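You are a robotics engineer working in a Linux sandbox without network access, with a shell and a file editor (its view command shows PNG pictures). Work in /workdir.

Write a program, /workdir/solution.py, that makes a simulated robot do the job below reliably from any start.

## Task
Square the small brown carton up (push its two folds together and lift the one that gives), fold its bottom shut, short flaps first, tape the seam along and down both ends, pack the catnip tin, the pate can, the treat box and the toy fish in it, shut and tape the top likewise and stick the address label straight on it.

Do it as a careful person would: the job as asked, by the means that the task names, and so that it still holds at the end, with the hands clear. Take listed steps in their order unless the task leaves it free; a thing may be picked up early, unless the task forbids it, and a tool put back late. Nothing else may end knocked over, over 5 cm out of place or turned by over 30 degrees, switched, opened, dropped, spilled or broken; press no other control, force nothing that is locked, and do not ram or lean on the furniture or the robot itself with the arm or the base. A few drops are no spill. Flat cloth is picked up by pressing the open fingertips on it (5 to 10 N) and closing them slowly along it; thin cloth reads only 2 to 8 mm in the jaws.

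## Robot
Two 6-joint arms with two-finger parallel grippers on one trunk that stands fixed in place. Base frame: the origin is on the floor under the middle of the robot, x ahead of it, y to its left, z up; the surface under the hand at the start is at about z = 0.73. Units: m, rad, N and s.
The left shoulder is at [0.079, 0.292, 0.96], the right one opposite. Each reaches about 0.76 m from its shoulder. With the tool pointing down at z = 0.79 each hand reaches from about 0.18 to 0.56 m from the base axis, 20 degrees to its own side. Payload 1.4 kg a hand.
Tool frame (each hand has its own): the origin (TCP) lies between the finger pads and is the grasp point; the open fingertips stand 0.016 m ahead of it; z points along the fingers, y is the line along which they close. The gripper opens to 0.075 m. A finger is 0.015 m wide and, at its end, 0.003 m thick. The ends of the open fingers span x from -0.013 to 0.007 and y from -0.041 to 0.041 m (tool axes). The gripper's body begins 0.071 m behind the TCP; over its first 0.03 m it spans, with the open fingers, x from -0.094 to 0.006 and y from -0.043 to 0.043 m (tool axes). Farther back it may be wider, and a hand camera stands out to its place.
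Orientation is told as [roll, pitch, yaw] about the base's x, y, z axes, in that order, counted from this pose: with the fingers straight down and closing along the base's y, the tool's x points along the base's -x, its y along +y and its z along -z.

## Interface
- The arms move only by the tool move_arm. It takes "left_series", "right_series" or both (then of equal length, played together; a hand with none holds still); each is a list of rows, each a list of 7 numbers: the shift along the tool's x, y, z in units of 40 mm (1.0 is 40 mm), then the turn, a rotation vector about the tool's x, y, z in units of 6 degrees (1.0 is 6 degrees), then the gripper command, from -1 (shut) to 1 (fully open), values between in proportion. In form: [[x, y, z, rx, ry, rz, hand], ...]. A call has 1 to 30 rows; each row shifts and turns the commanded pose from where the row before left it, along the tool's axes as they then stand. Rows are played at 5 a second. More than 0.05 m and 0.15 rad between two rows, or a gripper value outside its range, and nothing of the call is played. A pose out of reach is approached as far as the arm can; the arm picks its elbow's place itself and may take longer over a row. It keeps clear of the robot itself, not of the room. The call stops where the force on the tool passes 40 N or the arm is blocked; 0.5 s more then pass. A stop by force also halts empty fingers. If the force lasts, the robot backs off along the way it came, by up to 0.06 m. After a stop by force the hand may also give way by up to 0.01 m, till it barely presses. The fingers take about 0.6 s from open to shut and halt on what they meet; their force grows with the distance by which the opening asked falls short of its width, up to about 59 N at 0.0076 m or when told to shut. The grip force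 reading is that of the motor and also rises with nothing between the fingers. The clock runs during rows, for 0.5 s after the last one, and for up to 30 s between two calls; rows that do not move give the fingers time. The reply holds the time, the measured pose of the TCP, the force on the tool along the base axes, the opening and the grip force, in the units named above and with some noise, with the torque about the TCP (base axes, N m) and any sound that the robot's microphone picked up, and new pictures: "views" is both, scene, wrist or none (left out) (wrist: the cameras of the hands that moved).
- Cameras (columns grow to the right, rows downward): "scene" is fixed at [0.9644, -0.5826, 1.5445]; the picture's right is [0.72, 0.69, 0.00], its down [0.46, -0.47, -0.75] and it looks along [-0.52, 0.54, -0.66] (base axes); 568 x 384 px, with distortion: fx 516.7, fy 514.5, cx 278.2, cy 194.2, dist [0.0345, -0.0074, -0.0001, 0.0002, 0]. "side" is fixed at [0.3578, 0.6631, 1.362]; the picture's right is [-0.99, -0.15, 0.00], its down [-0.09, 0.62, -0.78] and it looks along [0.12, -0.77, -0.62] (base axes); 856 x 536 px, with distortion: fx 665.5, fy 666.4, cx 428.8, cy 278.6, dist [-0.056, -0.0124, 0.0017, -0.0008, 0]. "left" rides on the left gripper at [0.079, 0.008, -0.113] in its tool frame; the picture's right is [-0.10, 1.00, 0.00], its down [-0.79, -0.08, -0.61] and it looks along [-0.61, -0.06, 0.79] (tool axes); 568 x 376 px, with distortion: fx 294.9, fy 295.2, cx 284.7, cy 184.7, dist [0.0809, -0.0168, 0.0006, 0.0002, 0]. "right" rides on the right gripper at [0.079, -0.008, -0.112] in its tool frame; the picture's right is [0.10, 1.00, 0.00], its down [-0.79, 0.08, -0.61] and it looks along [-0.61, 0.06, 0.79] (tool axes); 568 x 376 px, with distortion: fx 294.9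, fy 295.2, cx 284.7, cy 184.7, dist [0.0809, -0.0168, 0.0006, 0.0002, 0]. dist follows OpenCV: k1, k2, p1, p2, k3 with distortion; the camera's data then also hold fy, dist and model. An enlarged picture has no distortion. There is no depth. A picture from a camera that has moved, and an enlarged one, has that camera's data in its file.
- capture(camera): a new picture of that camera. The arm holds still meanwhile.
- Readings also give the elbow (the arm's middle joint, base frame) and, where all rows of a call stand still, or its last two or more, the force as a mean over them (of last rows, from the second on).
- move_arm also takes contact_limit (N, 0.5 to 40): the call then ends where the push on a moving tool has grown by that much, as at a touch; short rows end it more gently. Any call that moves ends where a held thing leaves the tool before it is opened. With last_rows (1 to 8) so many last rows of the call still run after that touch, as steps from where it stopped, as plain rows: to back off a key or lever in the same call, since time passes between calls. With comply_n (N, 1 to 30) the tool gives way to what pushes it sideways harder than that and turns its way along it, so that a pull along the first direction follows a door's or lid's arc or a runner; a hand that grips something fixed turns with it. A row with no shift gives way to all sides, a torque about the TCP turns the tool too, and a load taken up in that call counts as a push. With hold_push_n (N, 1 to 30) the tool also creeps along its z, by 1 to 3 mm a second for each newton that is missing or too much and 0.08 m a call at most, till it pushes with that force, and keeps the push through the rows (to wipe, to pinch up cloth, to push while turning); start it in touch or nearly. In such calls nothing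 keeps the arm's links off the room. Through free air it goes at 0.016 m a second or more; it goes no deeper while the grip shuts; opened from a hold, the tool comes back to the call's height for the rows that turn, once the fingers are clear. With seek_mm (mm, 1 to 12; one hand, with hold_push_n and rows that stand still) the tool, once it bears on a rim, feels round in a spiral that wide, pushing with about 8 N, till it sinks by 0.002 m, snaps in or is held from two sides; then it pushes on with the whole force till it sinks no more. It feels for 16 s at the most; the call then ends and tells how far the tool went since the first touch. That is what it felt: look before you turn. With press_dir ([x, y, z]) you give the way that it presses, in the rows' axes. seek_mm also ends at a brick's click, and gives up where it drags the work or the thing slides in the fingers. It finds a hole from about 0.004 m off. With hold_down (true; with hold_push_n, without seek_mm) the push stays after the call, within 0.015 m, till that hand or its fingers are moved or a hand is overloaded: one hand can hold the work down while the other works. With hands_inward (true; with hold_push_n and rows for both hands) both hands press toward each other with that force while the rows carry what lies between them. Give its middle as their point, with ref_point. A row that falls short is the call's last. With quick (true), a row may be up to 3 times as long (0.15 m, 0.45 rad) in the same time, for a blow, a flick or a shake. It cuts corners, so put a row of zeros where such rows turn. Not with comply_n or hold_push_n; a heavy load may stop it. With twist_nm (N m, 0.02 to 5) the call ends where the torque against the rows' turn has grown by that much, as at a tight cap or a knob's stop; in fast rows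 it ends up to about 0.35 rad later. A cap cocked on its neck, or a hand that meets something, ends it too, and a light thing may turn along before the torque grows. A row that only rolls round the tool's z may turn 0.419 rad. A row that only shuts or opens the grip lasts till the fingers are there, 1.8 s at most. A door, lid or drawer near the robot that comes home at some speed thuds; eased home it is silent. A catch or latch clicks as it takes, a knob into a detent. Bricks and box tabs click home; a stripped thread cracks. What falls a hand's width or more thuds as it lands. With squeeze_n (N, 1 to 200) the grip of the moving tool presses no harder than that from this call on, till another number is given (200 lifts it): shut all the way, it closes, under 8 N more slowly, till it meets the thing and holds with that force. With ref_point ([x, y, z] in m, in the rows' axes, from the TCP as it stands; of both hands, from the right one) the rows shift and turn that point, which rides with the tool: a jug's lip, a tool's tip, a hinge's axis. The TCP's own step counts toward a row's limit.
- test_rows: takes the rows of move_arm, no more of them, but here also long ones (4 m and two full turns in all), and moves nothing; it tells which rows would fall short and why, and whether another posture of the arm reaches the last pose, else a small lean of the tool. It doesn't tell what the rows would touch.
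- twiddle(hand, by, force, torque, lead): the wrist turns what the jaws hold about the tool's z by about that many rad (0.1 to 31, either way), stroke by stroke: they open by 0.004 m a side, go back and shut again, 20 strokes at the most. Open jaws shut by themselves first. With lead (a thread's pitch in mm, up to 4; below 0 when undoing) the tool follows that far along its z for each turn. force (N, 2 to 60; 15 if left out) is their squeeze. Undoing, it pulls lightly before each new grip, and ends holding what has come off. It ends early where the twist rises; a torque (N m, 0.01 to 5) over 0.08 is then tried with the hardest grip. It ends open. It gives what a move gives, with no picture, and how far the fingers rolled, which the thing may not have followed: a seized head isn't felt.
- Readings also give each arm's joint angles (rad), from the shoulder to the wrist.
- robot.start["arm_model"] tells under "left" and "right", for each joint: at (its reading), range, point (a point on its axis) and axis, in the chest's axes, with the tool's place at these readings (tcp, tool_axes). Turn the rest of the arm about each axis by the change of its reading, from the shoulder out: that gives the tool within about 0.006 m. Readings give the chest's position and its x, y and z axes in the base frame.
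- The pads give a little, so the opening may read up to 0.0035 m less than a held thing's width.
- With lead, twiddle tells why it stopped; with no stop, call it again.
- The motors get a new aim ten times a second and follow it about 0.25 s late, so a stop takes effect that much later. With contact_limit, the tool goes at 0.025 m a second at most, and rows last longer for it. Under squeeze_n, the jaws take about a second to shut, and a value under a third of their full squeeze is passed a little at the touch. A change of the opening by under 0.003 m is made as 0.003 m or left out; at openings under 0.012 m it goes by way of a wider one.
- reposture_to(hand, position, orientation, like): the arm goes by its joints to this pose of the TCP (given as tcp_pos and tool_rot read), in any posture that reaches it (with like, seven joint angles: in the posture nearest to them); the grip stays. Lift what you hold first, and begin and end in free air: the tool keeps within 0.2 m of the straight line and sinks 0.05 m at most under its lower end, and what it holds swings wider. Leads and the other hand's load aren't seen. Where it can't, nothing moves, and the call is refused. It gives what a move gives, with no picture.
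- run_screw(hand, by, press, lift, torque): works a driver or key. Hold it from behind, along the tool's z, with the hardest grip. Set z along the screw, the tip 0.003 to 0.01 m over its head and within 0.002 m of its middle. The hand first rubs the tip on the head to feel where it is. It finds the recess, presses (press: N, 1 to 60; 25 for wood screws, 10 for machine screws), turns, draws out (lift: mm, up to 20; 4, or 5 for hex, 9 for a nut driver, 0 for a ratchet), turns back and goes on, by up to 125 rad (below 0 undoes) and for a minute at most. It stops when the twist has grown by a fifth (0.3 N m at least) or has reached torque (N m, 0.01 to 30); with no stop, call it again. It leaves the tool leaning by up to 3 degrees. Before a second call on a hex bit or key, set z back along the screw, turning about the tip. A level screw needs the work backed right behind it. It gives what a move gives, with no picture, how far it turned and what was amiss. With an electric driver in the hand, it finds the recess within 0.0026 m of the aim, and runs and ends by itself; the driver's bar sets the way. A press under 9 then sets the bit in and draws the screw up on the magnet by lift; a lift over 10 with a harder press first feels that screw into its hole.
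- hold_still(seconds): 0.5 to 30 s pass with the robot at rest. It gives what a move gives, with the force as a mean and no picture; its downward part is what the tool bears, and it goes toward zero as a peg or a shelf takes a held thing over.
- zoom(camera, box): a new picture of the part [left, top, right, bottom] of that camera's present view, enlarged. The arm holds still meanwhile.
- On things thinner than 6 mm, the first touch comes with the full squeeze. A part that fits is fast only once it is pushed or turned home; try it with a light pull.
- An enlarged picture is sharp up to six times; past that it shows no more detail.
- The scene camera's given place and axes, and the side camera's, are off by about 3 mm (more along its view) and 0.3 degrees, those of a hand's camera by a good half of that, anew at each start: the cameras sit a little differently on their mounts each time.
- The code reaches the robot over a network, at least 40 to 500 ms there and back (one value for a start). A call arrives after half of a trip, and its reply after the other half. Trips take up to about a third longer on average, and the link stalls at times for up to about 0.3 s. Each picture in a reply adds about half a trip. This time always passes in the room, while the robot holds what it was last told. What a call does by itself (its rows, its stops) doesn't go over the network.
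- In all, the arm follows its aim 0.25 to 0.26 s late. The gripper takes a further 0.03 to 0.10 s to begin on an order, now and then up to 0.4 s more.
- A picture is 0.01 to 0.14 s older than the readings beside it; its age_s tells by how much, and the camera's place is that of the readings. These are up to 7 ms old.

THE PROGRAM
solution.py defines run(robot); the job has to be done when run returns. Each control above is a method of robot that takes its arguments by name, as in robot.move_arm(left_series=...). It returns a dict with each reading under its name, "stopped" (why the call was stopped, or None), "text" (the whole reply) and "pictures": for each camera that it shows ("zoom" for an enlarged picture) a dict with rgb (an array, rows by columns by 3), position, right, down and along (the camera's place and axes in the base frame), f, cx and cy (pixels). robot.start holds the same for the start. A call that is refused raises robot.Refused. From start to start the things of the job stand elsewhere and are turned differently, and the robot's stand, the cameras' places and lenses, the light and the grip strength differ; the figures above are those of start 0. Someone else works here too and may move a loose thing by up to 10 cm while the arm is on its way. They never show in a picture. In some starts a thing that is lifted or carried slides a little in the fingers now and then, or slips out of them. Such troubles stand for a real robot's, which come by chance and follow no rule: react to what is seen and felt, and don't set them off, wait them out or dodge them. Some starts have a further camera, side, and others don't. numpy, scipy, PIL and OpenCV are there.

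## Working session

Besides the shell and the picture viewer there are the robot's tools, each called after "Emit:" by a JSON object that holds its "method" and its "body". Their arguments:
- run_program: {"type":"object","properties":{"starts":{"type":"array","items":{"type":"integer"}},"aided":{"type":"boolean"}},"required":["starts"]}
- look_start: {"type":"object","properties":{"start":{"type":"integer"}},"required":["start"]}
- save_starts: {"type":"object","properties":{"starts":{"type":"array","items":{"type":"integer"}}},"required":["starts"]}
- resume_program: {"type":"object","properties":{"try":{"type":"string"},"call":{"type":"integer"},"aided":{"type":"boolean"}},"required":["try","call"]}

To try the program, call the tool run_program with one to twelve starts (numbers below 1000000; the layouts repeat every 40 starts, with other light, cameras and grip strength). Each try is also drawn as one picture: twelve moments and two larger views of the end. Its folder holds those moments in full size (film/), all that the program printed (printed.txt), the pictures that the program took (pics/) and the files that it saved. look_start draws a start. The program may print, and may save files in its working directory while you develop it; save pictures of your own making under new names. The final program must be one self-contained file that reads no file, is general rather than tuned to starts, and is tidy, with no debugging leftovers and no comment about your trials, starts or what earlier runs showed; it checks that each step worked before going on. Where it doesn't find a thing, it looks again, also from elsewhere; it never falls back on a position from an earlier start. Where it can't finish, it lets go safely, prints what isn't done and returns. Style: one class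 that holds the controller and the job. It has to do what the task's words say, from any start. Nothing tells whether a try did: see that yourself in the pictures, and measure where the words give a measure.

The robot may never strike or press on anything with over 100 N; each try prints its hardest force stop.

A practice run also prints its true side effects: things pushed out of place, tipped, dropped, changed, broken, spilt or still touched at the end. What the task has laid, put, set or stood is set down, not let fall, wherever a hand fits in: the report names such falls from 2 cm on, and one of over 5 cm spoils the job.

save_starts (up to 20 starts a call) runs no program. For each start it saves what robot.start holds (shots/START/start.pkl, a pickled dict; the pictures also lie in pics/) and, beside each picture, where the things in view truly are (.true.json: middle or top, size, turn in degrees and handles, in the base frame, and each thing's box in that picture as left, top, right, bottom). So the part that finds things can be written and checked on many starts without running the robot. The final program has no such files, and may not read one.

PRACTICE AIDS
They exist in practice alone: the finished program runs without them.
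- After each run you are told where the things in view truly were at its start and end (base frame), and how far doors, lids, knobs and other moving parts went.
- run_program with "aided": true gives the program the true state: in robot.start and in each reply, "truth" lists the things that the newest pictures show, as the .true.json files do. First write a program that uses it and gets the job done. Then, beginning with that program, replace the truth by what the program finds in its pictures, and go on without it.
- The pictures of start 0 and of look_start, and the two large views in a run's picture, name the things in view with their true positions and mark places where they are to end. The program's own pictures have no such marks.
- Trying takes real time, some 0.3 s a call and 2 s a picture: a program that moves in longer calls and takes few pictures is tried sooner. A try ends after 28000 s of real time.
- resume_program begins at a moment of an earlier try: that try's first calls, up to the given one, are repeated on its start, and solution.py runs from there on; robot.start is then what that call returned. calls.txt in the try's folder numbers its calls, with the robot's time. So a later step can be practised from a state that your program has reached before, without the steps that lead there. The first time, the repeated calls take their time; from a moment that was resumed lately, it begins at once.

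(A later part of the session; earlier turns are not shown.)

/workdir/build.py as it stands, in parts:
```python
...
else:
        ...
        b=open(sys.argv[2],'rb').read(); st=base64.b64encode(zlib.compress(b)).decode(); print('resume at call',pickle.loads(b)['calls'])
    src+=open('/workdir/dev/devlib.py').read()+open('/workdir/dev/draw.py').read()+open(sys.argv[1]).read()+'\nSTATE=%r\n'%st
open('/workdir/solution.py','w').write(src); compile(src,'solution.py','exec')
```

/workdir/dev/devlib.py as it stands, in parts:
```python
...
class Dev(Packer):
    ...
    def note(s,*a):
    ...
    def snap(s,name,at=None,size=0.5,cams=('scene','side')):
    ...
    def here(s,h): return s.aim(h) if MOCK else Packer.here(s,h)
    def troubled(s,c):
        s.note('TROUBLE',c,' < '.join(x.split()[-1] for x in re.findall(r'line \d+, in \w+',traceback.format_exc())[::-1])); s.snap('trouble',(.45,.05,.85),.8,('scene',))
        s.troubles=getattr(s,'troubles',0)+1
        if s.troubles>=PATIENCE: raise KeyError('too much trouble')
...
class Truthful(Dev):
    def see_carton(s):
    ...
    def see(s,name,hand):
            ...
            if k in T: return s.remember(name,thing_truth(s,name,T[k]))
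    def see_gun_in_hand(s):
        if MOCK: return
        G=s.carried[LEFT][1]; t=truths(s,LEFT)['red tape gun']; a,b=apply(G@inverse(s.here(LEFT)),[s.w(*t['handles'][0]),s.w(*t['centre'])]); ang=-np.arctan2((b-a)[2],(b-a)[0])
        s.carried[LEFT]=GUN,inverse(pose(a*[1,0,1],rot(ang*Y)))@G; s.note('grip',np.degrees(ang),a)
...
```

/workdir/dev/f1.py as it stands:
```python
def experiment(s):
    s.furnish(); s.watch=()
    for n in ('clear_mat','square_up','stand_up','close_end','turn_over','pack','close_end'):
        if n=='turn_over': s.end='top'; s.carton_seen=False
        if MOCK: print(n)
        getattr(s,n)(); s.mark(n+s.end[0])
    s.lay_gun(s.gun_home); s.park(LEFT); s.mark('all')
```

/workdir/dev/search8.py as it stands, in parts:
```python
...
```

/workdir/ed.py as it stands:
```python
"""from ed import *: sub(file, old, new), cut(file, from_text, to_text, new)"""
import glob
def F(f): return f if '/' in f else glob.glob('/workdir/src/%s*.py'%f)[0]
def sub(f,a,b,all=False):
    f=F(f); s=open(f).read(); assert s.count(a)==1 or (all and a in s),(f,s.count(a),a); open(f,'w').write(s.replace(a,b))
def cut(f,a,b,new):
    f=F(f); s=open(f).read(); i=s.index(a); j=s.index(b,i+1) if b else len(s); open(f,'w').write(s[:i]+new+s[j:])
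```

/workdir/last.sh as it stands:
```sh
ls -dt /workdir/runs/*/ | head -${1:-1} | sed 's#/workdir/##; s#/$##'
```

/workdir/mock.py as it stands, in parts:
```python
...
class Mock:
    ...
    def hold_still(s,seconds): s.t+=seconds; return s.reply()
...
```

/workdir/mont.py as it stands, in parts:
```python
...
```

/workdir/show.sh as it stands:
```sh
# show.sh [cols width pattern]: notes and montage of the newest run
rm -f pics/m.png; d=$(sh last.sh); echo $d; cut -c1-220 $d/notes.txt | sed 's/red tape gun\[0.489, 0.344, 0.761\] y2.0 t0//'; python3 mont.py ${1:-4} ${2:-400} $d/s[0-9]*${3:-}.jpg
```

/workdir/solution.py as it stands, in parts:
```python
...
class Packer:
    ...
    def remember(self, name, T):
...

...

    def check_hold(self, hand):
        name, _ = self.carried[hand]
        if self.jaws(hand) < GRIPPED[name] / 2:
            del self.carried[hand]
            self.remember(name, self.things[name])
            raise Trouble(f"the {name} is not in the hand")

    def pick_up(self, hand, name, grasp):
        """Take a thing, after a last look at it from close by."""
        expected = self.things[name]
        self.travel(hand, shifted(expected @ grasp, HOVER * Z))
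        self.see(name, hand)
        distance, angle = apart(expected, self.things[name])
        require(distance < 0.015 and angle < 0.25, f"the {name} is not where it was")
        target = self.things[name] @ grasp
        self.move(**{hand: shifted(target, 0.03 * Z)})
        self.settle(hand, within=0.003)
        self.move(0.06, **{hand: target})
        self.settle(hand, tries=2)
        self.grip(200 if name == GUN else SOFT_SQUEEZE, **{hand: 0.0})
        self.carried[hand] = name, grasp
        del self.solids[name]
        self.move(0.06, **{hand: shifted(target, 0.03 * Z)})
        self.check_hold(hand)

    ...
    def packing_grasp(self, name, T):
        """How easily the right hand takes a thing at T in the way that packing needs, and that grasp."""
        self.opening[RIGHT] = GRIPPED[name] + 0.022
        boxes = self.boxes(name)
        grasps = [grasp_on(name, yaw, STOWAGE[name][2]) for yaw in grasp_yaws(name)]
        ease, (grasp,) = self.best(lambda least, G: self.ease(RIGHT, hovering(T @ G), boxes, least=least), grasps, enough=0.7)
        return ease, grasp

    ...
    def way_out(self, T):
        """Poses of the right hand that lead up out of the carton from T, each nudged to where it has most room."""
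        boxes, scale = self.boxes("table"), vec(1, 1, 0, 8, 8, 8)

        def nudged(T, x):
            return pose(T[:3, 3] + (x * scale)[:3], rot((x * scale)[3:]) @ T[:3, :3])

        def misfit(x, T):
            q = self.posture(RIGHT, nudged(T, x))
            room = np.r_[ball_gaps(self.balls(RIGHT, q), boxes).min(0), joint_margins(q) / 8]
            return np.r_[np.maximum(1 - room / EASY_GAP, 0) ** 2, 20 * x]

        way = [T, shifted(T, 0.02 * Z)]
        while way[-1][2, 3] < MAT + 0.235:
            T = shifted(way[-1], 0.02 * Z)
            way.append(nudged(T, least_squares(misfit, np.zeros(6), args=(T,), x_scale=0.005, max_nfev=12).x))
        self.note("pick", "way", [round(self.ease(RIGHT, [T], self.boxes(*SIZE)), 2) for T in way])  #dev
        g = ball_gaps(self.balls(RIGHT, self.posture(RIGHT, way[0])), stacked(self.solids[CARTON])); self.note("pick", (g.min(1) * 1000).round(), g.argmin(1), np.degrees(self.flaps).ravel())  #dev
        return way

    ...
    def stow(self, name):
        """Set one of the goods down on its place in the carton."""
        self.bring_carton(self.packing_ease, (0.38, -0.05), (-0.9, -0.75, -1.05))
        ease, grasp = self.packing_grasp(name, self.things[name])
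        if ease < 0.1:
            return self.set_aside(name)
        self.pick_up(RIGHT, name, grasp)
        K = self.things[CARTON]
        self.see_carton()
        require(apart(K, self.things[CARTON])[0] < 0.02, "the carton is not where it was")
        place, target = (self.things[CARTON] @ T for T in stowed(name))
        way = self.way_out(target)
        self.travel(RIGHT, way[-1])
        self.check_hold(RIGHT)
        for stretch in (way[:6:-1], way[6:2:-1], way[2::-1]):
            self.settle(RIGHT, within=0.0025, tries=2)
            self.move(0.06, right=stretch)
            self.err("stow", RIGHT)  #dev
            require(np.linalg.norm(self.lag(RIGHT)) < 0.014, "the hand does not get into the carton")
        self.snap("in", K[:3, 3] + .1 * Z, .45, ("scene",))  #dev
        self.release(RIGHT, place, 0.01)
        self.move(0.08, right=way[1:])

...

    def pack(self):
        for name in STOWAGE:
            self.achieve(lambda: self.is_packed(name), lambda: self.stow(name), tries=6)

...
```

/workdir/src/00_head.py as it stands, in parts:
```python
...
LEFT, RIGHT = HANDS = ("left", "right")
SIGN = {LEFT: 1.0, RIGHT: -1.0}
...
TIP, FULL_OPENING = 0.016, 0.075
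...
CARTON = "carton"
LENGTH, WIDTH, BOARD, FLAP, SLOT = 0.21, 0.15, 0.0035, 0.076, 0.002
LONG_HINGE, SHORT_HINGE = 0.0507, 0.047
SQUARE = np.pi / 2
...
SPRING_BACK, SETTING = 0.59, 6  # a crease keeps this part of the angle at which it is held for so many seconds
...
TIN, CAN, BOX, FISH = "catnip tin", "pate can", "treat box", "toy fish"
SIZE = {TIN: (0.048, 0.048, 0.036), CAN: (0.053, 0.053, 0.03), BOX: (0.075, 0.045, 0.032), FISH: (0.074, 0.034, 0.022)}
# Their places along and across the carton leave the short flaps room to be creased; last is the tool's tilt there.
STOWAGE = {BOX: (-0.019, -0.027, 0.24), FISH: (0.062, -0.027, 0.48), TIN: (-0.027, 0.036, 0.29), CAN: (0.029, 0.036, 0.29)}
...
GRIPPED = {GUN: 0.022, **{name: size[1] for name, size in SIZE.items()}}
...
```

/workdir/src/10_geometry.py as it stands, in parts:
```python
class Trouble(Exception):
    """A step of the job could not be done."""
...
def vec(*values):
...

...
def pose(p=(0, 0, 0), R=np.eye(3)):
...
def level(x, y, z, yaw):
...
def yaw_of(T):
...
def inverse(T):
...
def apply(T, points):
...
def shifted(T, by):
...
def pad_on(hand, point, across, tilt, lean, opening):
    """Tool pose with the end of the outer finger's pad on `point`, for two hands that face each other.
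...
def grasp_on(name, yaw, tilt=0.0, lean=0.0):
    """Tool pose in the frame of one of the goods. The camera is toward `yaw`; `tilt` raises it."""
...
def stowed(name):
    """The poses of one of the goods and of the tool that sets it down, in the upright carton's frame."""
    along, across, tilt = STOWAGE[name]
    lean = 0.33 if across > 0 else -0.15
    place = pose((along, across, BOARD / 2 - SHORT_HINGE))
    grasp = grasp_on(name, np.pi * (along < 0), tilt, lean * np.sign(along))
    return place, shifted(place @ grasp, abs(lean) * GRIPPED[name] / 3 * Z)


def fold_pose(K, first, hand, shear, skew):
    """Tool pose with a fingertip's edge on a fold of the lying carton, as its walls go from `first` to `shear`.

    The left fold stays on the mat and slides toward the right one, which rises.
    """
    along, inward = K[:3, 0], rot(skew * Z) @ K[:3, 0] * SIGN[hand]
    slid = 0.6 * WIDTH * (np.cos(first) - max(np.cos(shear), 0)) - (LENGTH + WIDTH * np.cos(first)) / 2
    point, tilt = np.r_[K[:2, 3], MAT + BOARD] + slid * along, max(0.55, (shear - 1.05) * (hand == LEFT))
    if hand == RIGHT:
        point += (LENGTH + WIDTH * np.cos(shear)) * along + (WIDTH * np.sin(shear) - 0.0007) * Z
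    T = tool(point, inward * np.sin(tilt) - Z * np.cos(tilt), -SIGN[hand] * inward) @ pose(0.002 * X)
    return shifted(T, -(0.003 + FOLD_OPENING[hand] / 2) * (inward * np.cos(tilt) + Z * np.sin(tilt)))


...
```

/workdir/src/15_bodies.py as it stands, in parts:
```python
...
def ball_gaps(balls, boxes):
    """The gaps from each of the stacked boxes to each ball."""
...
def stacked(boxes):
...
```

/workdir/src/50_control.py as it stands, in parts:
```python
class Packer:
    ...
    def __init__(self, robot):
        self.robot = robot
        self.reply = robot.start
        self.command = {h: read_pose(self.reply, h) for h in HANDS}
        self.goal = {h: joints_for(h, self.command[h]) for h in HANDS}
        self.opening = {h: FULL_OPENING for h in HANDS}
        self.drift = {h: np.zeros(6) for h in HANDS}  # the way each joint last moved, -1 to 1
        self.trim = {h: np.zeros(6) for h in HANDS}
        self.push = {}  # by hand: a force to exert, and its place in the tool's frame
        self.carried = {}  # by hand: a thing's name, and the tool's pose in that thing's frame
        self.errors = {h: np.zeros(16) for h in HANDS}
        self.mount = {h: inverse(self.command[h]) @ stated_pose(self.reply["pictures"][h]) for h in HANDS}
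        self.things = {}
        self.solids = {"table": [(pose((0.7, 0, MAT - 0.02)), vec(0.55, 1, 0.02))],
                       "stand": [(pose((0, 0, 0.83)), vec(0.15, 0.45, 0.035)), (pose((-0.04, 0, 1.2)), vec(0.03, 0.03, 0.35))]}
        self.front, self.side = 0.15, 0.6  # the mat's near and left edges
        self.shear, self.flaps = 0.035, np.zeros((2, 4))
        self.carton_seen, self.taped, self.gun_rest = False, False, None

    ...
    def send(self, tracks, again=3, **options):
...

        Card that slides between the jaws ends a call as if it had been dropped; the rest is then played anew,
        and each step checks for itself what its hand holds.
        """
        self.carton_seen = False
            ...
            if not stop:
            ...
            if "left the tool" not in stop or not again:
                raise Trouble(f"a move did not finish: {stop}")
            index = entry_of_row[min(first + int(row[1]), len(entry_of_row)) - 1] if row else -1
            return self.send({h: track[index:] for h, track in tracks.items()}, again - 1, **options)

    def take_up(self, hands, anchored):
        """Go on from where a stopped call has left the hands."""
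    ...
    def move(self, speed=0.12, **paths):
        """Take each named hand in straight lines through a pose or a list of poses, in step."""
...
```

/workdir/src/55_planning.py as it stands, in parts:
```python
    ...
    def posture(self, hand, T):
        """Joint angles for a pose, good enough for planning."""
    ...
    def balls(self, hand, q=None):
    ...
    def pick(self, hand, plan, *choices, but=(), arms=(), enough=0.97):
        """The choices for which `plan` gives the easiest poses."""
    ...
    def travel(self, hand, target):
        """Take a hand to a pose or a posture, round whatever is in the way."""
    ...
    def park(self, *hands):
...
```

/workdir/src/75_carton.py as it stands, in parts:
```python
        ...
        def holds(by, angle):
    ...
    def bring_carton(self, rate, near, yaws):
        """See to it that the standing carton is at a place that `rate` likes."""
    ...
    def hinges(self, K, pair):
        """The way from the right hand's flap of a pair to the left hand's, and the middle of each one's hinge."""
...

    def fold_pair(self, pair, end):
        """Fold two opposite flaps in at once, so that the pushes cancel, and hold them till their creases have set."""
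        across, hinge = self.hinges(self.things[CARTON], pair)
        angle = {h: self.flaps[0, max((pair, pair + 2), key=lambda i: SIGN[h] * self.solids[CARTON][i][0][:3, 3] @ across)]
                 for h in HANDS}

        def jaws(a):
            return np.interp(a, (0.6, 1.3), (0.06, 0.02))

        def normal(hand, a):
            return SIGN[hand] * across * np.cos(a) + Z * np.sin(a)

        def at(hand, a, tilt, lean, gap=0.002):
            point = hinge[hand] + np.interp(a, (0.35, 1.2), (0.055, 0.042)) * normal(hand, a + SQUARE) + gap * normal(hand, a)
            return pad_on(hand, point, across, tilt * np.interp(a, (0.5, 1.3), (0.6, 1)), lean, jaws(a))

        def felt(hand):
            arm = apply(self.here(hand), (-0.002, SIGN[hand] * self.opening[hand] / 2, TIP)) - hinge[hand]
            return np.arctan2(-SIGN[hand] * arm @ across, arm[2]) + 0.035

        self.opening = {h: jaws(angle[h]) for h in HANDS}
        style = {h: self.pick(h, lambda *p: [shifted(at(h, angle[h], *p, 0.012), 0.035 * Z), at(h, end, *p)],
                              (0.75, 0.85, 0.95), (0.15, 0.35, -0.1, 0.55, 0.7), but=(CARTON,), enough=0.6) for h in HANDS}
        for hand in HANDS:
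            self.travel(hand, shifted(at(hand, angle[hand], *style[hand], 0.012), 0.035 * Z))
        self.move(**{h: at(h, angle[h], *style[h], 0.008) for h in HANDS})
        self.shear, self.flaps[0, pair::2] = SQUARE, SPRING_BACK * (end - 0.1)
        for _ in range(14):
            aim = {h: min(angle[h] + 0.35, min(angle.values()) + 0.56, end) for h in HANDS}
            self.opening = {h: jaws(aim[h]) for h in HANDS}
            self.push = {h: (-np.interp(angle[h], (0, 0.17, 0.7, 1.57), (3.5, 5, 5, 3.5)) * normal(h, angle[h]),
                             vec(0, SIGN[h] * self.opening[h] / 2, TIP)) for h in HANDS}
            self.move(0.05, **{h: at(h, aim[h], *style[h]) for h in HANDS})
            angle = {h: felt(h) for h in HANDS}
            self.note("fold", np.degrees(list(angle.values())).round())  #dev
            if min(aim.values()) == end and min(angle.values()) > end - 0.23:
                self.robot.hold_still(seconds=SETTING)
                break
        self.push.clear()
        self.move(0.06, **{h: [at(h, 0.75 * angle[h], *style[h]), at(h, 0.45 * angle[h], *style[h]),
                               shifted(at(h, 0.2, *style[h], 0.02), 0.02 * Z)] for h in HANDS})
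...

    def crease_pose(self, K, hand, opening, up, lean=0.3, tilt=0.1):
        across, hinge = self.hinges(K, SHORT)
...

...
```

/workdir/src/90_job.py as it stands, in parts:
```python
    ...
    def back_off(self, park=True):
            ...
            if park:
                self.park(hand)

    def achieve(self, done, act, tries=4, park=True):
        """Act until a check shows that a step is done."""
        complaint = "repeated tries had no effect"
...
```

```bash
cd /workdir
python3 - <<'E'
from ed import *
cut('00','# Their places along','ROUND =','''# Their places along and across the carton leave the short flaps room to be creased.
STOWAGE = {BOX: (-0.019, -0.031), FISH: (0.06, -0.031), TIN: (-0.027, 0.032), CAN: (0.029, 0.032)}
PACKING_TILT, PACKING_LEAN, PACKING_PLACE = 0.1, 0.22, ((0.42, -0.02), (-0.9, -0.75, -1.05))
''')
cut('10','    along, across, tilt = STOWAGE[name]','def fold_pose','''    along, across = STOWAGE[name]
    place = pose((along, across, BOARD / 2 - SHORT_HINGE))
    grasp = grasp_on(name, np.pi * (along < 0), PACKING_TILT, PACKING_LEAN * np.sign(along * across))
    return place, shifted(place @ grasp, PACKING_LEAN * GRIPPED[name] / 3 * Z)


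''')
sub('70','STOWAGE[name][2]) for yaw','PACKING_TILT) for yaw')
sub('70','self.bring_carton(self.packing_ease, (0.38, -0.05), (-0.9, -0.75, -1.05))','self.bring_carton(self.packing_ease, *PACKING_PLACE)')
sub('70','''    def pack(self):
''','''    def spread_flaps(self):
        self.bring_carton(self.packing_ease, *PACKING_PLACE)
        self.fold_pair(np.argmax(self.flaps[0]) % 2, -1.1)

    def pack(self):
        """Bend the flaps outward, so that the hand fits in, and set the goods down inside."""
        self.achieve(lambda: self.see_carton() and self.flaps[0].max() < -0.3, self.spread_flaps, tries=6)
''')
cut('75','    def fold_pair','    def crease_pose','''    def fold_pair(self, pair, end):
        """Fold two opposite flaps at once, so that the pushes cancel, and hold them till their creases have set.

        They go inward to the angle `end`, or outward if that is below 0. The open jaws straddle each flap.
        """
        way, end = np.sign(end), abs(end)
        across, hinge = self.hinges(self.things[CARTON], pair)
        angle = {h: way * self.flaps[0, max((pair, pair + 2), key=lambda i: SIGN[h] * self.solids[CARTON][i][0][:3, 3] @ across)]
                 for h in HANDS}

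        def jaws(a):
            return np.interp(a, (0.6, 1.3), (0.06, 0.02))

        def normal(hand, a):
            return way * SIGN[hand] * across * np.cos(a) + Z * np.sin(a)

        def at(hand, a, tilt, lean, gap=0.002):
            point = hinge[hand] + np.interp(a, (0.35, 1.2), (0.055, 0.042)) * normal(hand, a + SQUARE) + gap * normal(hand, a)
            return pad_on(hand, point, across, tilt * np.interp(a, (0.5, 1.3), (0.6, 1)), lean, way * jaws(a))

        def above(hand, a, *style):
            return shifted(at(hand, a, *style, 0.018), 0.035 * normal(hand, min(a, 0) + SQUARE))

        def pad(hand):
            return vec(-0.002, way * SIGN[hand] * self.opening[hand] / 2, TIP)

        def felt(hand):
            arm = apply(self.here(hand), pad(hand)) - hinge[hand]
            return np.arctan2(-arm @ normal(hand, 0), arm[2]) + 0.035

        self.opening = {h: jaws(angle[h]) for h in HANDS}
        style = {h: self.pick(h, lambda *p: [above(h, angle[h], *p), at(h, end, *p)],
                              (0.75, 0.85, 0.95), (0.15, 0.35, -0.1, 0.55, 0.7), but=(CARTON,), enough=0.6) for h in HANDS}
        for hand in HANDS:
            self.travel(hand, above(hand, angle[hand], *style[hand]))
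        self.move(**{h: at(h, angle[h], *style[h], 0.012 - 0.004 * way) for h in HANDS})
        self.shear, self.flaps[0, pair::2] = SQUARE, way * SPRING_BACK * (end - 0.1)
        for _ in range(14):
            aim = {h: min(angle[h] + 0.35, min(angle.values()) + 0.56, end) for h in HANDS}
            self.opening = {h: jaws(aim[h]) for h in HANDS}
            self.push = {h: (-np.interp(angle[h], (0, 0.17, 0.7, 1.57), (3.5, 5, 5, 3.5)) * normal(h, angle[h]), pad(h))
                         for h in HANDS}
            self.move(0.05, **{h: at(h, aim[h], *style[h]) for h in HANDS})
            angle = {h: felt(h) for h in HANDS}
            self.note("fold", np.degrees(list(angle.values())).round())  #dev
            if min(aim.values()) == end and min(angle.values()) > end - 0.23:
                self.robot.hold_still(seconds=SETTING)
                break
        self.snap("fold", self.things[CARTON][:3, 3] + .05 * Z, .6, ("scene",))  #dev
        self.push.clear()
        self.opening = {h: jaws(0.9) for h in HANDS}
        self.move(0.06, **{h: [at(h, part * angle[h], *style[h]) for part in (0.75, 0.45)] for h in HANDS})
        self.move(**{h: shifted(at(h, 0.2, *style[h], 0.02), 0.02 * Z) if way > 0 else self.aim(h) @ pose(-0.04 * Z) for h in HANDS})
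        self.remember(CARTON, self.things[CARTON])

''')
sub('/workdir/dev/devlib.py',"s.troubles=getattr(s,'troubles',0)+1","s.troubles=getattr(s,'troubles',0)+('not where it was' not in c)")
sub('70','''        g = ball_gaps(self.balls(RIGHT, self.posture(RIGHT, way[0])), stacked(self.solids[CARTON])); self.note("pick", (g.min(1) * 1000).round(), g.argmin(1), np.degrees(self.flaps).ravel())  #dev
''','')
E
python3 build.py dev/f1.py runs/009_start0/ck_cal.pkl && time python3 mock.py | cut -c1-200
```

```text
resume at call 39
clear_mat
  39 pick catnip tin right 0.57 [0, 0, 0, 2.44]
  39 pick spot 1 [ 0.329 -0.46 ] 0
  49 pick pate can right 1 [0, 0, 0, 1.4]
  49 pick spot 0.59 [ 0.419 -0.46 ] 0
  59 pick treat box right 1 [0, 0, -0.2, 3.14]
  59 pick spot 0.67 [ 0.329 -0.37 ] 0
  69 pick toy fish right 0.63 [0, 0.4, 0.2, 0.0]
  69 pick spot 0.57 [ 0.329 -0.58 ] -1
square_up
  80 pick flat place 1 [(np.float64(0.42900000000000005), np.float64(-0.01999999999999999)), -1.77]
  80 pick drag ['left', 'right'] [0.454 0.061 0.738] [-0.055 -0.08   0.   ] [-11.459 -11.459]
stand_up
  119 pick tip up 1 [0.6, 1.35, 0.45, 1] left
close_end
  133 pick place 1 [0.409 0.   ] 1.5707963267948966 now 1
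  133 pick left 1 [0.75, 0.15]
  133 pick right 1 [0.75, 0.15]
  148 pick place 1 [0.409 0.   ] 1.5707963267948966 now 1
  148 pick left 1 [0.3, 0.1]
  148 pick right 1 [0.3, 0.1]
  160 pick left 0.7 [0.08, -1.5]
  170 pick place 0.82 [0.409 0.04 ] 0.4 now -4.32
  170 pick shift 1 [1, 0.6, 'right', 6, 1]
  178 pick left 1 [0.75, 0.15]
  178 pick right 1 [0.75, 0.35]
  182 near {'arms': -1}
  188 near {'arms': 4}
  192 pick place 0.82 [0.409 0.04 ] 0.4 now 0.82
  198 pick tape 0.82 [0.06, 0, 1.1, 0.95] [0, -0.06, 1.3, 0.95]
turn_over
  241 pick left 1 [0.75, 0.6, 0.5]
  241 pick right 1 [0.75, 0, 0.7]
  251 pick tip up 1 [0.6, 1.35, 0.45, 1] left
pack
  264 pick place 0.82 [ 0.409 -0.04 ] -0.9 now -4.15
  264 pick shift 1 [1, 0.3, 'left', 6, 1]
  271 pick left 1 [0.75, 0.7]
  271 pick right 1 [0.75, 0.15]
  286 pick place 0.82 [ 0.409 -0.04 ] -0.9 now 0.82
  286 pick left 1 [0.75, 0.15]
  286 pick right 0.74 [0.75, 0.55]
  301 pick place 0.82 [ 0.409 -0.04 ] -0.9 now 0.82
  306 pick way [0.01, 0.65, 0.86, 0.76, 0.66, 0.63, 0.62, 0.62, 0.61, 0.61, 0.61]
  316 pick place 0.82 [ 0.409 -0.04 ] -0.9 now 0.82
  321 pick way [-0.62, 0.1, 0.76, 0.86, 0.9, 0.7, 0.64, 0.62, 0.62, 0.61, 0.61, 0.61]
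  331 pick place 0.82 [ 0.409 -0.04 ] -0.9 now 0.82
  337 pick way [0.01, 0.26, 0.48, 0.73, 0.81, 1, 1, 1, 1, 1, 1]
  347 pick place 0.82 [ 0.409 -0.04 ] -0.9 now 0.82
  353 pick way [-0.04, 0.21, 0.66, 0.79, 0.84, 1, 1, 1, 1, 1, 1]
close_end
  364 pick place 1 [0.409 0.   ] 1.5707963267948966 now 1
  364 pick shift 1 [1, 0, 'right', 6, 1]
  371 pick left 1 [0.75, 0.15]
  371 pick right 1 [0.75, 0.15]
  388 pick place 1 [0.409 0.   ] 1.5707963267948966 now 1
  388 pick left 1 [0.3, 0.1]
  388 pick right 1 [0.3, 0.1]
  400 pick place 0.82 [0.409 0.04 ] 0.4 now -4.86
  400 pick shift 1 [1, 1, 'right', 6, 1]
  405 near {'arms': 6}
  406 travel right room -0.004373385699339604
  407 pick left 1 [0.75, 0.15]
  407 pick right 0.86 [0.75, 0.15]
  412 near {'arms': -6}
  413 near {'arms': -1}
  419 near {'arms': 1}
  423 pick place 0.82 [0.409 0.04 ] 0.4 now 0.82
  430 pick tape 0.82 [0.06, 0, 1.1, 0.95] [0, -0.06, 1.3, 0.95]
mock ok 446 calls 1018 s
real	0m10.662s
user	0m10.793s
sys	0m0.059s
```

Emit:
{"method": "resume_program", "body": {"try": "009_start0", "call": 39, "aided": true}}

```text
start 0: the program ran to its end; ended at 130 s after 45 calls; force stops 0; side effects: none; picture: runs/054_start0/film.png
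truly, at the start (base frame, m): small brown carton middle [0.46, 0.14, 0.734], turned -90.0 degrees; catnip tin middle [0.368, -0.196, 0.75], turned 91.0 degrees; small brown carton inside top [0.415, 0.14, 0.81], turned -90.0 degrees; pate can middle [0.418, -0.288, 0.747], turned -147.0 degrees; treat box middle [0.448, -0.195, 0.748], turned -87.0 degrees; toy fish middle [0.657, -0.101, 0.743], turned -46.0 degrees; address label middle [0.59, -0.24, 0.807], turned -90.0 degrees; small brown carton left bottom flap middle [0.375, 0.17, 0.74], turned to 0.0 degrees (shut 90.0, open 0.0); small brown carton front bottom flap middle [0.371, 0.14, 0.734], turned to 0.0 degrees (shut 90.0, open 0.0); small brown carton left wall middle [0.46, 0.17, 0.74], turned to 2.0 degrees (shut 90.0, open 0.0); small brown carton back bottom flap middle [0.371, -0.01, 0.743], turned to 0.0 degrees (shut 90.0, open 0.0); small brown carton left top flap middle [0.545, 0.17, 0.74], turned to 0.0 degrees (shut 90.0, open 0.0); small brown carton front top flap middle [0.549, 0.14, 0.734], turned to 0.0 degrees (shut 90.0, open 0.0); small brown carton back wall middle [0.46, -0.01, 0.743], turned to 178.0 degrees (shut 90.0, open 0.0); small brown carton right bottom flap middle [0.375, -0.04, 0.736], turned to -0.0 degrees (shut 90.0, open 0.0); red tape gun middle [0.489, 0.344, 0.761], turned 2.0 degrees
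truly, at the end (base frame, m): small brown carton middle [0.46, 0.14, 0.734], turned -90.0 degrees; catnip tin middle [0.331, -0.458, 0.748], turned 89.0 degrees; small brown carton inside top [0.415, 0.14, 0.81], turned -90.0 degrees; pate can middle [0.42, -0.458, 0.745], turned -147.0 degrees; treat box middle [0.359, -0.278, 0.748], turned -90.0 degrees; toy fish middle [0.657, -0.101, 0.743], turned -46.0 degrees; address label middle [0.59, -0.24, 0.807], turned -90.0 degrees; small brown carton left bottom flap middle [0.375, 0.17, 0.74], turned to 0.0 degrees (shut 90.0, open 0.0); small brown carton left wall middle [0.46, 0.17, 0.74], turned to 2.0 degrees (shut 90.0, open 0.0); small brown carton front bottom flap middle [0.371, 0.14, 0.734], turned to 0.0 degrees (shut 90.0, open 0.0); small brown carton left top flap middle [0.545, 0.17, 0.74], turned to 0.0 degrees (shut 90.0, open 0.0); small brown carton front top flap middle [0.549, 0.14, 0.734], turned to 0.0 degrees (shut 90.0, open 0.0); red tape gun middle [0.489, 0.344, 0.761], turned 2.0 degrees; small brown carton back bottom flap middle [0.371, -0.01, 0.743], turned to 0.0 degrees (shut 90.0, open 0.0); small brown carton back wall middle [0.46, -0.01, 0.743], turned to 178.0 degrees (shut 90.0, open 0.0); small brown carton right bottom flap middle [0.375, -0.04, 0.736], turned to -0.0 degrees (shut 90.0, open 0.0)
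truly, parts that move: small brown carton left bottom flap turns from 90 (shut) to 0 (open) degrees: 0 at the start, 0 to 0 on the way, 0 at the end; small brown carton front bottom flap turns from 90 (shut) to 0 (open) degrees: 0 at the start, 0 to 0 on the way, 0 at the end; small brown carton left wall turns from 90 (shut) to 0 (open) degrees: 2 at the start, 2 to 2 on the way, 2 at the end; small brown carton back bottom flap turns from 90 (shut) to 0 (open) degrees: 0 at the start, 0 to 0 on the way, 0 at the end; small brown carton left top flap turns from 90 (shut) to 0 (open) degrees: 0 at the start, 0 to 0 on the way, 0 at the end; small brown carton front top flap turns from 90 (shut) to 0 (open) degrees: 0 at the start, 0 to 0 on the way, 0 at the end; small brown carton back wall turns from 90 (shut) to 0 (open) degrees: 178 at the start, 178 to 178 on the way, 178 at the end; small brown carton right bottom flap turns from 90 (shut) to 0 (open) degrees: -0 at the start, -0 to -0 on the way, -0 at the end
```

```bash
cd /workdir && sh show.sh 4 400
```

```text
runs/054_start0
[39 0s] pick catnip tin right 0.57 [0, 0, 0, 2.44]
[39 0s] pick spot 1 [ 0.329 -0.46 ] 0
[53 93s] pick pate can right 1 [0, 0, 0, 1.4]
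[53 93s] pick spot 0.59 [ 0.419 -0.46 ] 0
[65 111s] pick treat box right 1 [0, 0, -0.2, 3.14]
[65 111s] pick spot 0.67 [ 0.329 -0.37 ] 0
[67 116s] TROUBLE the treat box is not where it was require < pick_up < set_aside < achieve
[69 116s] SNAP trouble bw=178 fb=0 lb=0 lt=0 lw=2 rb=-0 rt=-0 rw=2
[69 116s] pick treat box right 1 [0, 0, 0, 3.14]
[69 116s] pick spot 0.67 [ 0.329 -0.37 ] 0
[79 129s] TEXT stopped in row 7 (right hand): the held thing left the tool; the commanded pose is now the measured one
[80 130s] TROUBLE the treat box is not in the hand check_hold < put_down < set_aside < achieve
[81 130s] SNAP trouble bb=0 bw=178 fb=0 ft=0 lb=0 lt=0 lw=2 rb=-0
[81 130s] FAIL line 1684, in troubled < line 1621, in achieve < line 988, in clear_mat < line 1782, in experiment < line 1713, in run < line 882, in check_hold < line 905, in put_down < line 965, in set_aside < line 1618
[81 130s] end left tip [0.409 0.181 0.877] err mm [-2.3 -0.1 -0.1] deg [ 0.1  0.3 -0.3] F [0.4, -0.4, 0.6] open 0.0
[81 130s] end right tip [ 0.326 -0.369  0.773] err mm [-1.2  1.2  1.3] deg [ 0.2 -0.1 -0.1] F [2.7, 0.5, -1.1] open 0.0058
[84 130s] SNAP end bb=0 bw=178 fb=0 ft=0 lb=0 lt=0 lw=2 rb=-0
```

```bash
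cd /workdir
python3 - <<'E'
from ed import *
sub('50','''                raise Trouble(f"a move did not finish: {stop}")
''','''                raise Trouble(f"a move did not finish: {stop}")
            for hand in list(self.carried):
                self.reply = self.robot.hold_still(seconds=1)
                self.check_hold(hand)
''')
sub('50','''        Card that slides between the jaws ends a call as if it had been dropped; the rest is then played anew,
        and each step checks for itself what its hand holds.
''','''        A call also ends when something slides between the jaws. Unless it was dropped, the rest is then played.
''')
sub('50','''        self.things = {}
''','''        self.things, self.mislaid = {}, []
''')
cut('70','    def check_hold','    def pick_up','''    def check_hold(self, hand):
        name, grasp = self.carried[hand]
        if self.jaws(hand) < GRIPPED[name] / 2:
            T = self.here(hand) @ inverse(grasp)
            del self.carried[hand]
            self.remember(name, level(*T[:2, 3], self.things[name][2, 3], yaw_of(T)))
            self.mislaid.append(name)
            raise Trouble(f"the {name} is not in the hand")

''')
sub('90','''                self.park(hand)
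''','''                self.park(hand)
        while self.mislaid:
            self.find(self.mislaid.pop())
''')
sub('/workdir/dev/devlib.py',"('not where it was' not in c)","('not where it was' not in c and 'not in the hand' not in c)")
sub('/workdir/dev/devlib.py',"    def see_gun_in_hand(s):","    def find(s,name): s.see(name,RIGHT)\n    def see_gun_in_hand(s):")
E
python3 build.py dev/f1.py runs/009_start0/ck_cal.pkl && python3 mock.py | tail -1
```

```text
resume at call 39
mock ok 446 calls 1018 s
```

Emit:
{"method": "resume_program", "body": {"try": "009_start0", "call": 39, "aided": true}}

```text
start 0: the program ran to its end; ended at 623 s after 312 calls; force stops 0; side effects: none; picture: runs/055_start0/film.png
truly, at the start (base frame, m): small brown carton middle [0.46, 0.14, 0.734], turned -90.0 degrees; catnip tin middle [0.368, -0.196, 0.75], turned 91.0 degrees; small brown carton inside top [0.415, 0.14, 0.81], turned -90.0 degrees; pate can middle [0.418, -0.288, 0.747], turned -147.0 degrees; treat box middle [0.448, -0.195, 0.748], turned -87.0 degrees; toy fish middle [0.657, -0.101, 0.743], turned -46.0 degrees; address label middle [0.59, -0.24, 0.807], turned -90.0 degrees; small brown carton left bottom flap middle [0.375, 0.17, 0.74], turned to 0.0 degrees (shut 90.0, open 0.0); small brown carton front bottom flap middle [0.371, 0.14, 0.734], turned to 0.0 degrees (shut 90.0, open 0.0); small brown carton left wall middle [0.46, 0.17, 0.74], turned to 2.0 degrees (shut 90.0, open 0.0); small brown carton back bottom flap middle [0.371, -0.01, 0.743], turned to 0.0 degrees (shut 90.0, open 0.0); small brown carton left top flap middle [0.545, 0.17, 0.74], turned to 0.0 degrees (shut 90.0, open 0.0); small brown carton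 front top flap middle [0.549, 0.14, 0.734], turned to 0.0 degrees (shut 90.0, open 0.0); small brown carton back wall middle [0.46, -0.01, 0.743], turned to 178.0 degrees (shut 90.0, open 0.0); small brown carton right bottom flap middle [0.375, -0.04, 0.736], turned to -0.0 degrees (shut 90.0, open 0.0); red tape gun middle [0.489, 0.344, 0.761], turned 2.0 degrees
truly, at the end (base frame, m): small brown carton middle [0.365, 0.186, 0.858], turned -162.0 degrees; catnip tin middle [0.327, -0.458, 0.748], turned 89.0 degrees; small brown carton inside top [0.389, 0.113, 0.903], turned -162.0 degrees; pate can middle [0.42, -0.461, 0.745], turned -147.0 degrees; treat box middle [0.328, -0.369, 0.746], turned -87.0 degrees; toy fish middle [0.332, -0.573, 0.741], turned -102.0 degrees; address label middle [0.59, -0.24, 0.807], turned -90.0 degrees; small brown carton front bottom flap middle [0.374, 0.158, 0.934], turned to 49.7 degrees (shut 90.0, open 0.0); small brown carton right bottom flap middle [0.321, 0.089, 0.902], turned to 94.3 degrees (shut 90.0, open 0.0); small brown carton left bottom flap middle [0.451, 0.134, 0.901], turned to 96.1 degrees (shut 90.0, open 0.0); small brown carton back bottom flap middle [0.41, 0.025, 0.945], turned to -21.2 degrees (shut 90.0, open 0.0); small brown carton right wall middle [0.284, 0.079, 0.858], turned to 87.4 degrees (shut 90.0, open 0.0); small brown carton left wall middle [0.487, 0.144, 0.858], turned to 87.4 degrees (shut 90.0, open 0.0); small brown carton front top flap middle [0.366, 0.185, 0.77], turned to 0.9 degrees (shut 90.0, open 0.0); small brown carton back wall middle [0.406, 0.038, 0.858], turned to 92.6 degrees (shut 90.0, open 0.0); red tape gun middle [0.347, 0.4, 0.761], turned -107.0 degrees
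truly, parts that move: small brown carton left bottom flap turns from 90 (shut) to 0 (open) degrees: 0 at the start, 0 to 160.4 on the way, 96.1 at the end; small brown carton front bottom flap turns from 90 (shut) to 0 (open) degrees: 0 at the start, -1.7 to 85.5 on the way, 49.7 at the end; small brown carton left wall turns from 90 (shut) to 0 (open) degrees: 2 at the start, 2 to 135 on the way, 87.4 at the end; small brown carton back bottom flap turns from 90 (shut) to 0 (open) degrees: 0 at the start, -40.7 to 25 on the way, -21.2 at the end; small brown carton left top flap turns from 90 (shut) to 0 (open) degrees: 0 at the start, 0 to 0 on the way, -0 at the end; small brown carton front top flap turns from 90 (shut) to 0 (open) degrees: 0 at the start, -0.5 to 12.8 on the way, 0.9 at the end; small brown carton back wall turns from 90 (shut) to 0 (open) degrees: 178 at the start, 45 to 178 on the way, 92.6 at the end; small brown carton right bottom flap turns from 90 (shut) to 0 (open) degrees: -0 at the start, -0 to 157.4 on the way, 94.3 at the end
```

```bash
cd /workdir && sh show.sh 4 400 | tail -n +12
```

```text
[82 133s] pick toy fish right 0.63 [0, 0.4, 0.2, 0.0]
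[82 133s] pick spot 0.57 [ 0.329 -0.58 ] -1
[97 159s] TEXT stopped in row 1 (right hand): the held thing left the tool; the commanded pose is now the measured one
[101 163s] MARK clear_matb
[103 163s] carton [0.454 0.06  0.738] yaw -90 up -0.00 shear 2 [0 0 0 0 0 0 0 0]
[103 163s] pick flat place 1 [(np.float64(0.42900000000000005), np.float64(-0.01999999999999999)), -1.77]
[103 163s] pick drag ['left', 'right'] [0.454 0.06  0.738] [-0.055 -0.08   0.   ] [-11.435 -11.435]
[112 189s] carton [ 0.407 -0.014  0.738] yaw -97 up 0.00 shear 2 [0 0 0 0 0 0 0 0]
[122 207s] fold left tip [0.422 0.16  0.736] err mm [-5.6 -7.6  2.6] deg [-1.2  0.6 -0.2] F [2.5, 3.2, 0.4] open 0.0
[122 207s] fold right tip [ 0.379 -0.204  0.736] err mm [-2.  -6.2  0.6] deg [-0.2  0.3 -0.8] F [-1.2, -8.6, 8.4] open 0.0101
[124 209s] fold left tip [0.424 0.163 0.734] err mm [-3.8 -4.5  1.2] deg [-0.9  0.2  0.2] F [2.3, 7.1, -1.4] open 0.0
[124 209s] fold right tip [ 0.377 -0.2    0.748] err mm [-3.9 -1.8 -2.6] deg [-0.2  0.3 -0.3] F [-0.1, -7.2, -2.2] open 0.0098
[125 210s] fold left tip [0.424 0.162 0.734] err mm [-4.4 -5.3  0.9] deg [-0.8  0.4  0.2] F [2.2, 10.4, -1.3] open 0.0
[125 210s] fold right tip [ 0.376 -0.2    0.748] err mm [-4.5 -2.2 -2.8] deg [-0.5  0.5 -0.1] F [-1.3, -11.8, -1.8] open 0.0096
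[126 211s] fold left tip [0.423 0.162 0.733] err mm [-5.3 -5.6 -0.4] deg [-0.5  0.4  0.2] F [3.6, 15.8, -1.5] open 0.0
[126 211s] fold right tip [ 0.376 -0.2    0.749] err mm [-4.8 -2.1 -2.5] deg [-0.6  0.4  0.1] F [-1.6, -16.7, -0.9] open 0.0091
[127 212s] fold left tip [0.423 0.162 0.732] err mm [-4.8 -3.9 -1.5] deg [-0.6  0.3  0.2] F [4.6, 16.3, 0.7] open 0.0
[127 212s] fold right tip [ 0.379 -0.199  0.76 ] err mm [-2.  -1.9 -2.4] deg [-0.4  0.  -0.1] F [-3.4, -16.3, 0.0] open 0.0091
[128 213s] fold left tip [0.423 0.162 0.732] err mm [-4.2 -0.6 -1.5] deg [-0.7  0.2  0.2] F [3.9, 14.5, 0.2] open 0.0
[128 213s] fold right tip [ 0.381 -0.194  0.78 ] err mm [ 0.   1.  -2.1] deg [ 0.1 -0.1  0.2] F [-2.5, -12.8, 0.3] open 0.0096
[129 214s] fold left tip [0.423 0.155 0.732] err mm [-3.3 -0.5 -2.3] deg [-0.7  0.1  0.2] F [3.5, 11.1, -2.1] open 0.0
[129 214s] fold right tip [ 0.384 -0.186  0.811] err mm [2.6 4.9 5.4] deg [ 1.6 -0.9 -0. ] F [-2.1, -10.3, 2.0] open 0.0098
[130 216s] fold left tip [0.42  0.141 0.732] err mm [-4.4 -0.3 -2.1] deg [-0.4  0.6 -0.1] F [2.8, 7.4, -2.0] open 0.0
[130 216s] fold right tip [ 0.388 -0.173  0.843] err mm [4.7 7.8 5.6] deg [ 2.2 -1.7  0.3] F [-0.5, -6.2, 1.9] open 0.0101
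[131 217s] fold left tip [0.419 0.121 0.732] err mm [-3.5 -1.8 -2.2] deg [-0.3  0.3 -0.4] F [2.8, 3.5, -2.2] open 0.0
[131 217s] fold right tip [ 0.387 -0.159  0.866] err mm [2.6 9.4 4.8] deg [ 2.4 -1.1  0.4] F [-0.5, -4.6, 1.2] open 0.0101
[132 218s] fold left tip [0.415 0.099 0.732] err mm [-4.3 -2.9 -2.4] deg [-0.1  0.  -0.6] F [2.0, 2.3, -1.6] open 0.0
[132 218s] fold right tip [ 0.389 -0.146  0.879] err mm [2.9 8.  2.9] deg [ 2.  -1.   0.7] F [-0.7, -3.2, 1.0] open 0.0103
[133 219s] fold left tip [0.414 0.086 0.731] err mm [-2.5  7.4 -2.7] deg [1.1 0.4 0.4] F [-0.3, 8.3, 6.3] open 0.0
[133 219s] fold right tip [ 0.388 -0.132  0.882] err mm [-0.2  6.4  0.9] deg [ 1.4 -0.4  0.5] F [-0.8, -2.2, 0.6] open 0.0103
[134 221s] fold left tip [0.415 0.078 0.731] err mm [-1.8 -0.1 -2.4] deg [ 0.5 -0.   0.5] F [-0.4, 0.8, 1.6] open 0.0
[134 221s] fold right tip [ 0.394 -0.095  0.876] err mm [1.  6.1 0.4] deg [ 1.3 -0.2  0.6] F [-3.3, -2.2, 1.7] open 0.0103
[149 251s] carton [ 0.406 -0.038  0.81 ] yaw -98 up -0.00 shear 83 [0 0 0 0 0 0 0 0]
[150 252s] MARK square_upb
[150 252s] pick tip up 1 [0.6, 1.35, 0.45, 1] left
[153 261s] TEXT stopped in row 5 (left hand): the held thing left the tool; the commanded pose is now the measured one
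[156 264s] SNAP pinch bb=-17 bt=0 bw=99 fb=0 lb=0 lt=-0 lw=81 rb=-0 rt=0 rw=81
[158 268s] SNAP mid bb=-5 bt=0 bw=99 fb=0 lb=0 lt=-0 lw=81 rb=-0 rw=81
[160 271s] SNAP up bb=8 bt=0 bw=102 fb=0 lb=0 lt=-0 lw=78 rb=-0 rw=78
[160 271s] up left tip [ 0.478 -0.034  0.952] err mm [-0.3 -3.7  5.5] deg [-1.7 -0.2  0.2] F [-4.0, 2.6, -0.3] open 0.0029
[165 276s] carton [ 0.411 -0.027  0.858] yaw -99 up 1.00 shear 77 [0 0 1 0 0 0 0 0]
[166 278s] MARK stand_upb
[166 278s] pick place 1 [0.409 0.   ] 1.5708 now 1
[166 278s] pick left 1 [0.75, 0.15]
[166 278s] pick right 1 [0.75, 0.15]
[170 290s] fold [15. 16.]
[171 291s] fold [35. 32.]
[172 293s] fold [52. 48.]
[173 294s] fold [63. 58.]
[174 295s] fold [71. 64.]
[175 296s] fold [78. 65.]
[176 297s] fold [85. 65.]
[177 298s] fold [87. 66.]
[178 298s] fold [87. 66.]
[179 299s] fold [87. 66.]
[180 300s] fold [87. 66.]
[181 301s] fold [87. 66.]
[182 301s] fold [87. 66.]
[183 302s] fold [87. 66.]
[184 302s] SNAP fold bb=0 bw=90 fb=0 lb=87 lt=-0 lw=90 rb=71 rt=0 rw=90
[190 317s] carton [ 0.413 -0.031  0.858] yaw 83 up 1.00 shear 89 [ 0 51  0 41  0  0  0  0]
[190 317s] pick place 1 [0.409 0.   ] 1.5708 now 1
[190 317s] pick left 1 [0.75, 0.15]
[190 317s] pick right 1 [0.75, 0.15]
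[194 330s] fold [76. 56.]
[195 331s] fold [88. 64.]
[196 332s] fold [91. 70.]
[197 333s] fold [93. 73.]
[198 334s] fold [97. 76.]
[199 334s] fold [98. 80.]
[200 335s] fold [104.  83.]
[201 336s] fold [105.  84.]
[202 336s] fold [105.  85.]
[203 337s] fold [107.  86.]
[204 338s] fold [107.  87.]
[205 339s] fold [107.  87.]
[206 340s] fold [107.  87.]
[207 340s] fold [107.  87.]
[208 340s] SNAP fold bb=-0 bw=91 fb=0 lb=110 lt=-0 lw=89 rb=90 rt=0 rw=89
[214 354s] carton [ 0.42  -0.027  0.858] yaw 82 up 1.00 shear 87 [ 0 66  0 52  0  0  0  0]
[214 354s] pick place 1 [0.409 0.   ] 1.5708 now 1
[214 354s] pick left 1 [0.3, 0.1]
[214 354s] pick right 1 [0.3, 0.1]
[220 372s] TEXT stopped in row 2 (left hand): the held thing left the tool; the commanded pose is now the measured one
[223 375s] TEXT stopped in row 2 (left hand): the held thing left the tool; the commanded pose is now the measured one
[226 382s] SNAP crease bb=-0 bw=91 fb=0 lb=160 lt=-0 lw=89 rb=157 rt=0 rw=89
[226 382s] crease left tip [0.425 0.078 0.877] err mm [-7.   3.  -6.6] deg [0.2 1.7 0.1] F [-1.4, 0.1, 0.7] open 0.0132
[226 382s] crease right tip [ 0.403 -0.125  0.882] err mm [ 0.  4. -1.] deg [ 1.   0.  -0.2] F [-2.7, 1.3, -1.3] open 0.0132
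[232 396s] carton [ 0.423 -0.025  0.858] yaw 82 up 1.00 shear 88 [ 0 97  0 95  0  0  0  0]
[232 396s] pick left 0.7 [0.08, -1.5]
[250 418s] carton [ 0.423 -0.025  0.858] yaw 82 up 1.00 shear 88 [ 0 97  0 95  0  0  0  0]
[250 418s] pick place 0.82 [0.409 0.04 ] 0.4 now -5.16
[250 418s] pick shift 1 [1, 0.6, 'right', 6, 1]
[260 442s] carton [0.408 0.045 0.858] yaw 23 up 1.00 shear 88 [ 0 96 -1 94  0  0  0  0]
[260 442s] pick left 1 [0.75, 0.15]
[260 442s] pick right 1 [0.75, 0.35]
[264 456s] fold [14. 12.]
[265 457s] fold [28. 19.]
[266 458s] fold [46. 28.]
[267 459s] fold [57. 37.]
[268 460s] fold [67. 45.]
[269 461s] fold [77. 45.]
[270 462s] fold [77. 46.]
[271 463s] fold [79. 46.]
[272 464s] fold [79. 45.]
[273 465s] fold [79. 45.]
[274 465s] fold [79. 45.]
[275 466s] fold [79. 44.]
[276 467s] fold [79. 44.]
[277 468s] fold [79. 44.]
[278 468s] SNAP fold bb=17 bw=92 fb=86 ft=10 lb=96 lw=88 rb=94 rt=0 rw=88
[284 482s] carton [0.402 0.062 0.858] yaw 24 up 1.00 shear 87 [10 96 50 94  0  0  2  0]
[284 482s] pick place 0.82 [0.409 0.04 ] 0.4 now 0.82
[284 482s] pick left 1 [0.75, 0.15]
[284 482s] pick right 0.93 [0.75, 0.35]
[288 496s] fold [44. 33.]
[289 497s] fold [69. 55.]
[290 498s] fold [92. 54.]
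[291 499s] fold [93. 55.]
[292 500s] fold [93. 55.]
[293 501s] fold [93. 55.]
[294 502s] fold [93. 55.]
[295 502s] fold [93. 55.]
[296 503s] fold [93. 55.]
[297 504s] fold [93. 55.]
[298 505s] fold [93. 55.]
[299 506s] fold [93. 55.]
[300 506s] fold [93. 55.]
[301 507s] fold [93. 55.]
[302 507s] SNAP fold bb=-17 bt=-8 bw=93 fb=78 ft=4 lb=96 lw=87 rb=94 rw=87
[308 522s] carton [0.363 0.114 0.858] yaw 35 up 1.00 shear 87 [-3 96 50 94 -8  0  1  0]
[308 522s] pick place 0.82 [0.409 0.04 ] 0.4 now 0.67
[308 522s] pick left 1 [0.75, 0.15]
[308 522s] pick right 1 [0.75, 0.55]
[312 536s] fold [30. 25.]
[313 537s] fold [55. 60.]
[314 539s] fold [74. 74.]
[315 540s] fold [89. 78.]
[317 547s] SNAP fold bb=-31 bt=0 bw=92 fb=68 lb=96 lt=-0 lw=88 rb=94 rw=88
[323 561s] carton [0.296 0.153 0.858] yaw 59 up 1.00 shear 87 [-15  96  50  94   0   0   1   0]
[323 561s] pick place 0.82 [0.409 0.04 ] 0.4 now -0.91
[323 561s] pick shift 1 [1, 0.6, 'right', 6, 1]
[333 584s] carton [0.408 0.04  0.858] yaw 23 up 1.00 shear 87 [-15  96  50  94   0   0   1   0]
[333 584s] pick left 1 [0.75, 0.15]
[333 584s] pick right 1 [0.75, 0.35]
[337 598s] fold [26. 20.]
[338 599s] fold [48. 43.]
[339 601s] fold [72. 70.]
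[340 602s] fold [86. 85.]
[342 608s] SNAP fold bb=-41 bt=-2 bw=93 fb=65 lb=96 lw=87 rb=94 rt=0 rw=87
[348 622s] carton [0.379 0.107 0.858] yaw 18 up 1.00 shear 87 [-21  96  50  94  -2   0   1   0]
[348 622s] FAIL line 109, in require < line 1628, in achieve < line 1463, in fold_long_flaps < line 1594, in close_end < line 1789, in experiment < line 1719, in run <run_path>.Trouble: repeated tries had no effect
[348 622s] end left tip [0.325 0.26  1.086] err mm [ 0.1  1.2 -0. ] deg [ 0.2 -0.  -0.1] F [1.7, -1.4, 3.2] open 0.0432
[348 622s] end right tip [ 0.324 -0.263  1.124] err mm [1.9 1.6 5.4] deg [ 0.1 -1.8 -0.5] F [0.6, -0.2, 2.0] open 0.0432
[351 622s] SNAP end bb=-21 bw=93 fb=50 ft=1 lb=96 lw=87 rb=94 rw=87
```

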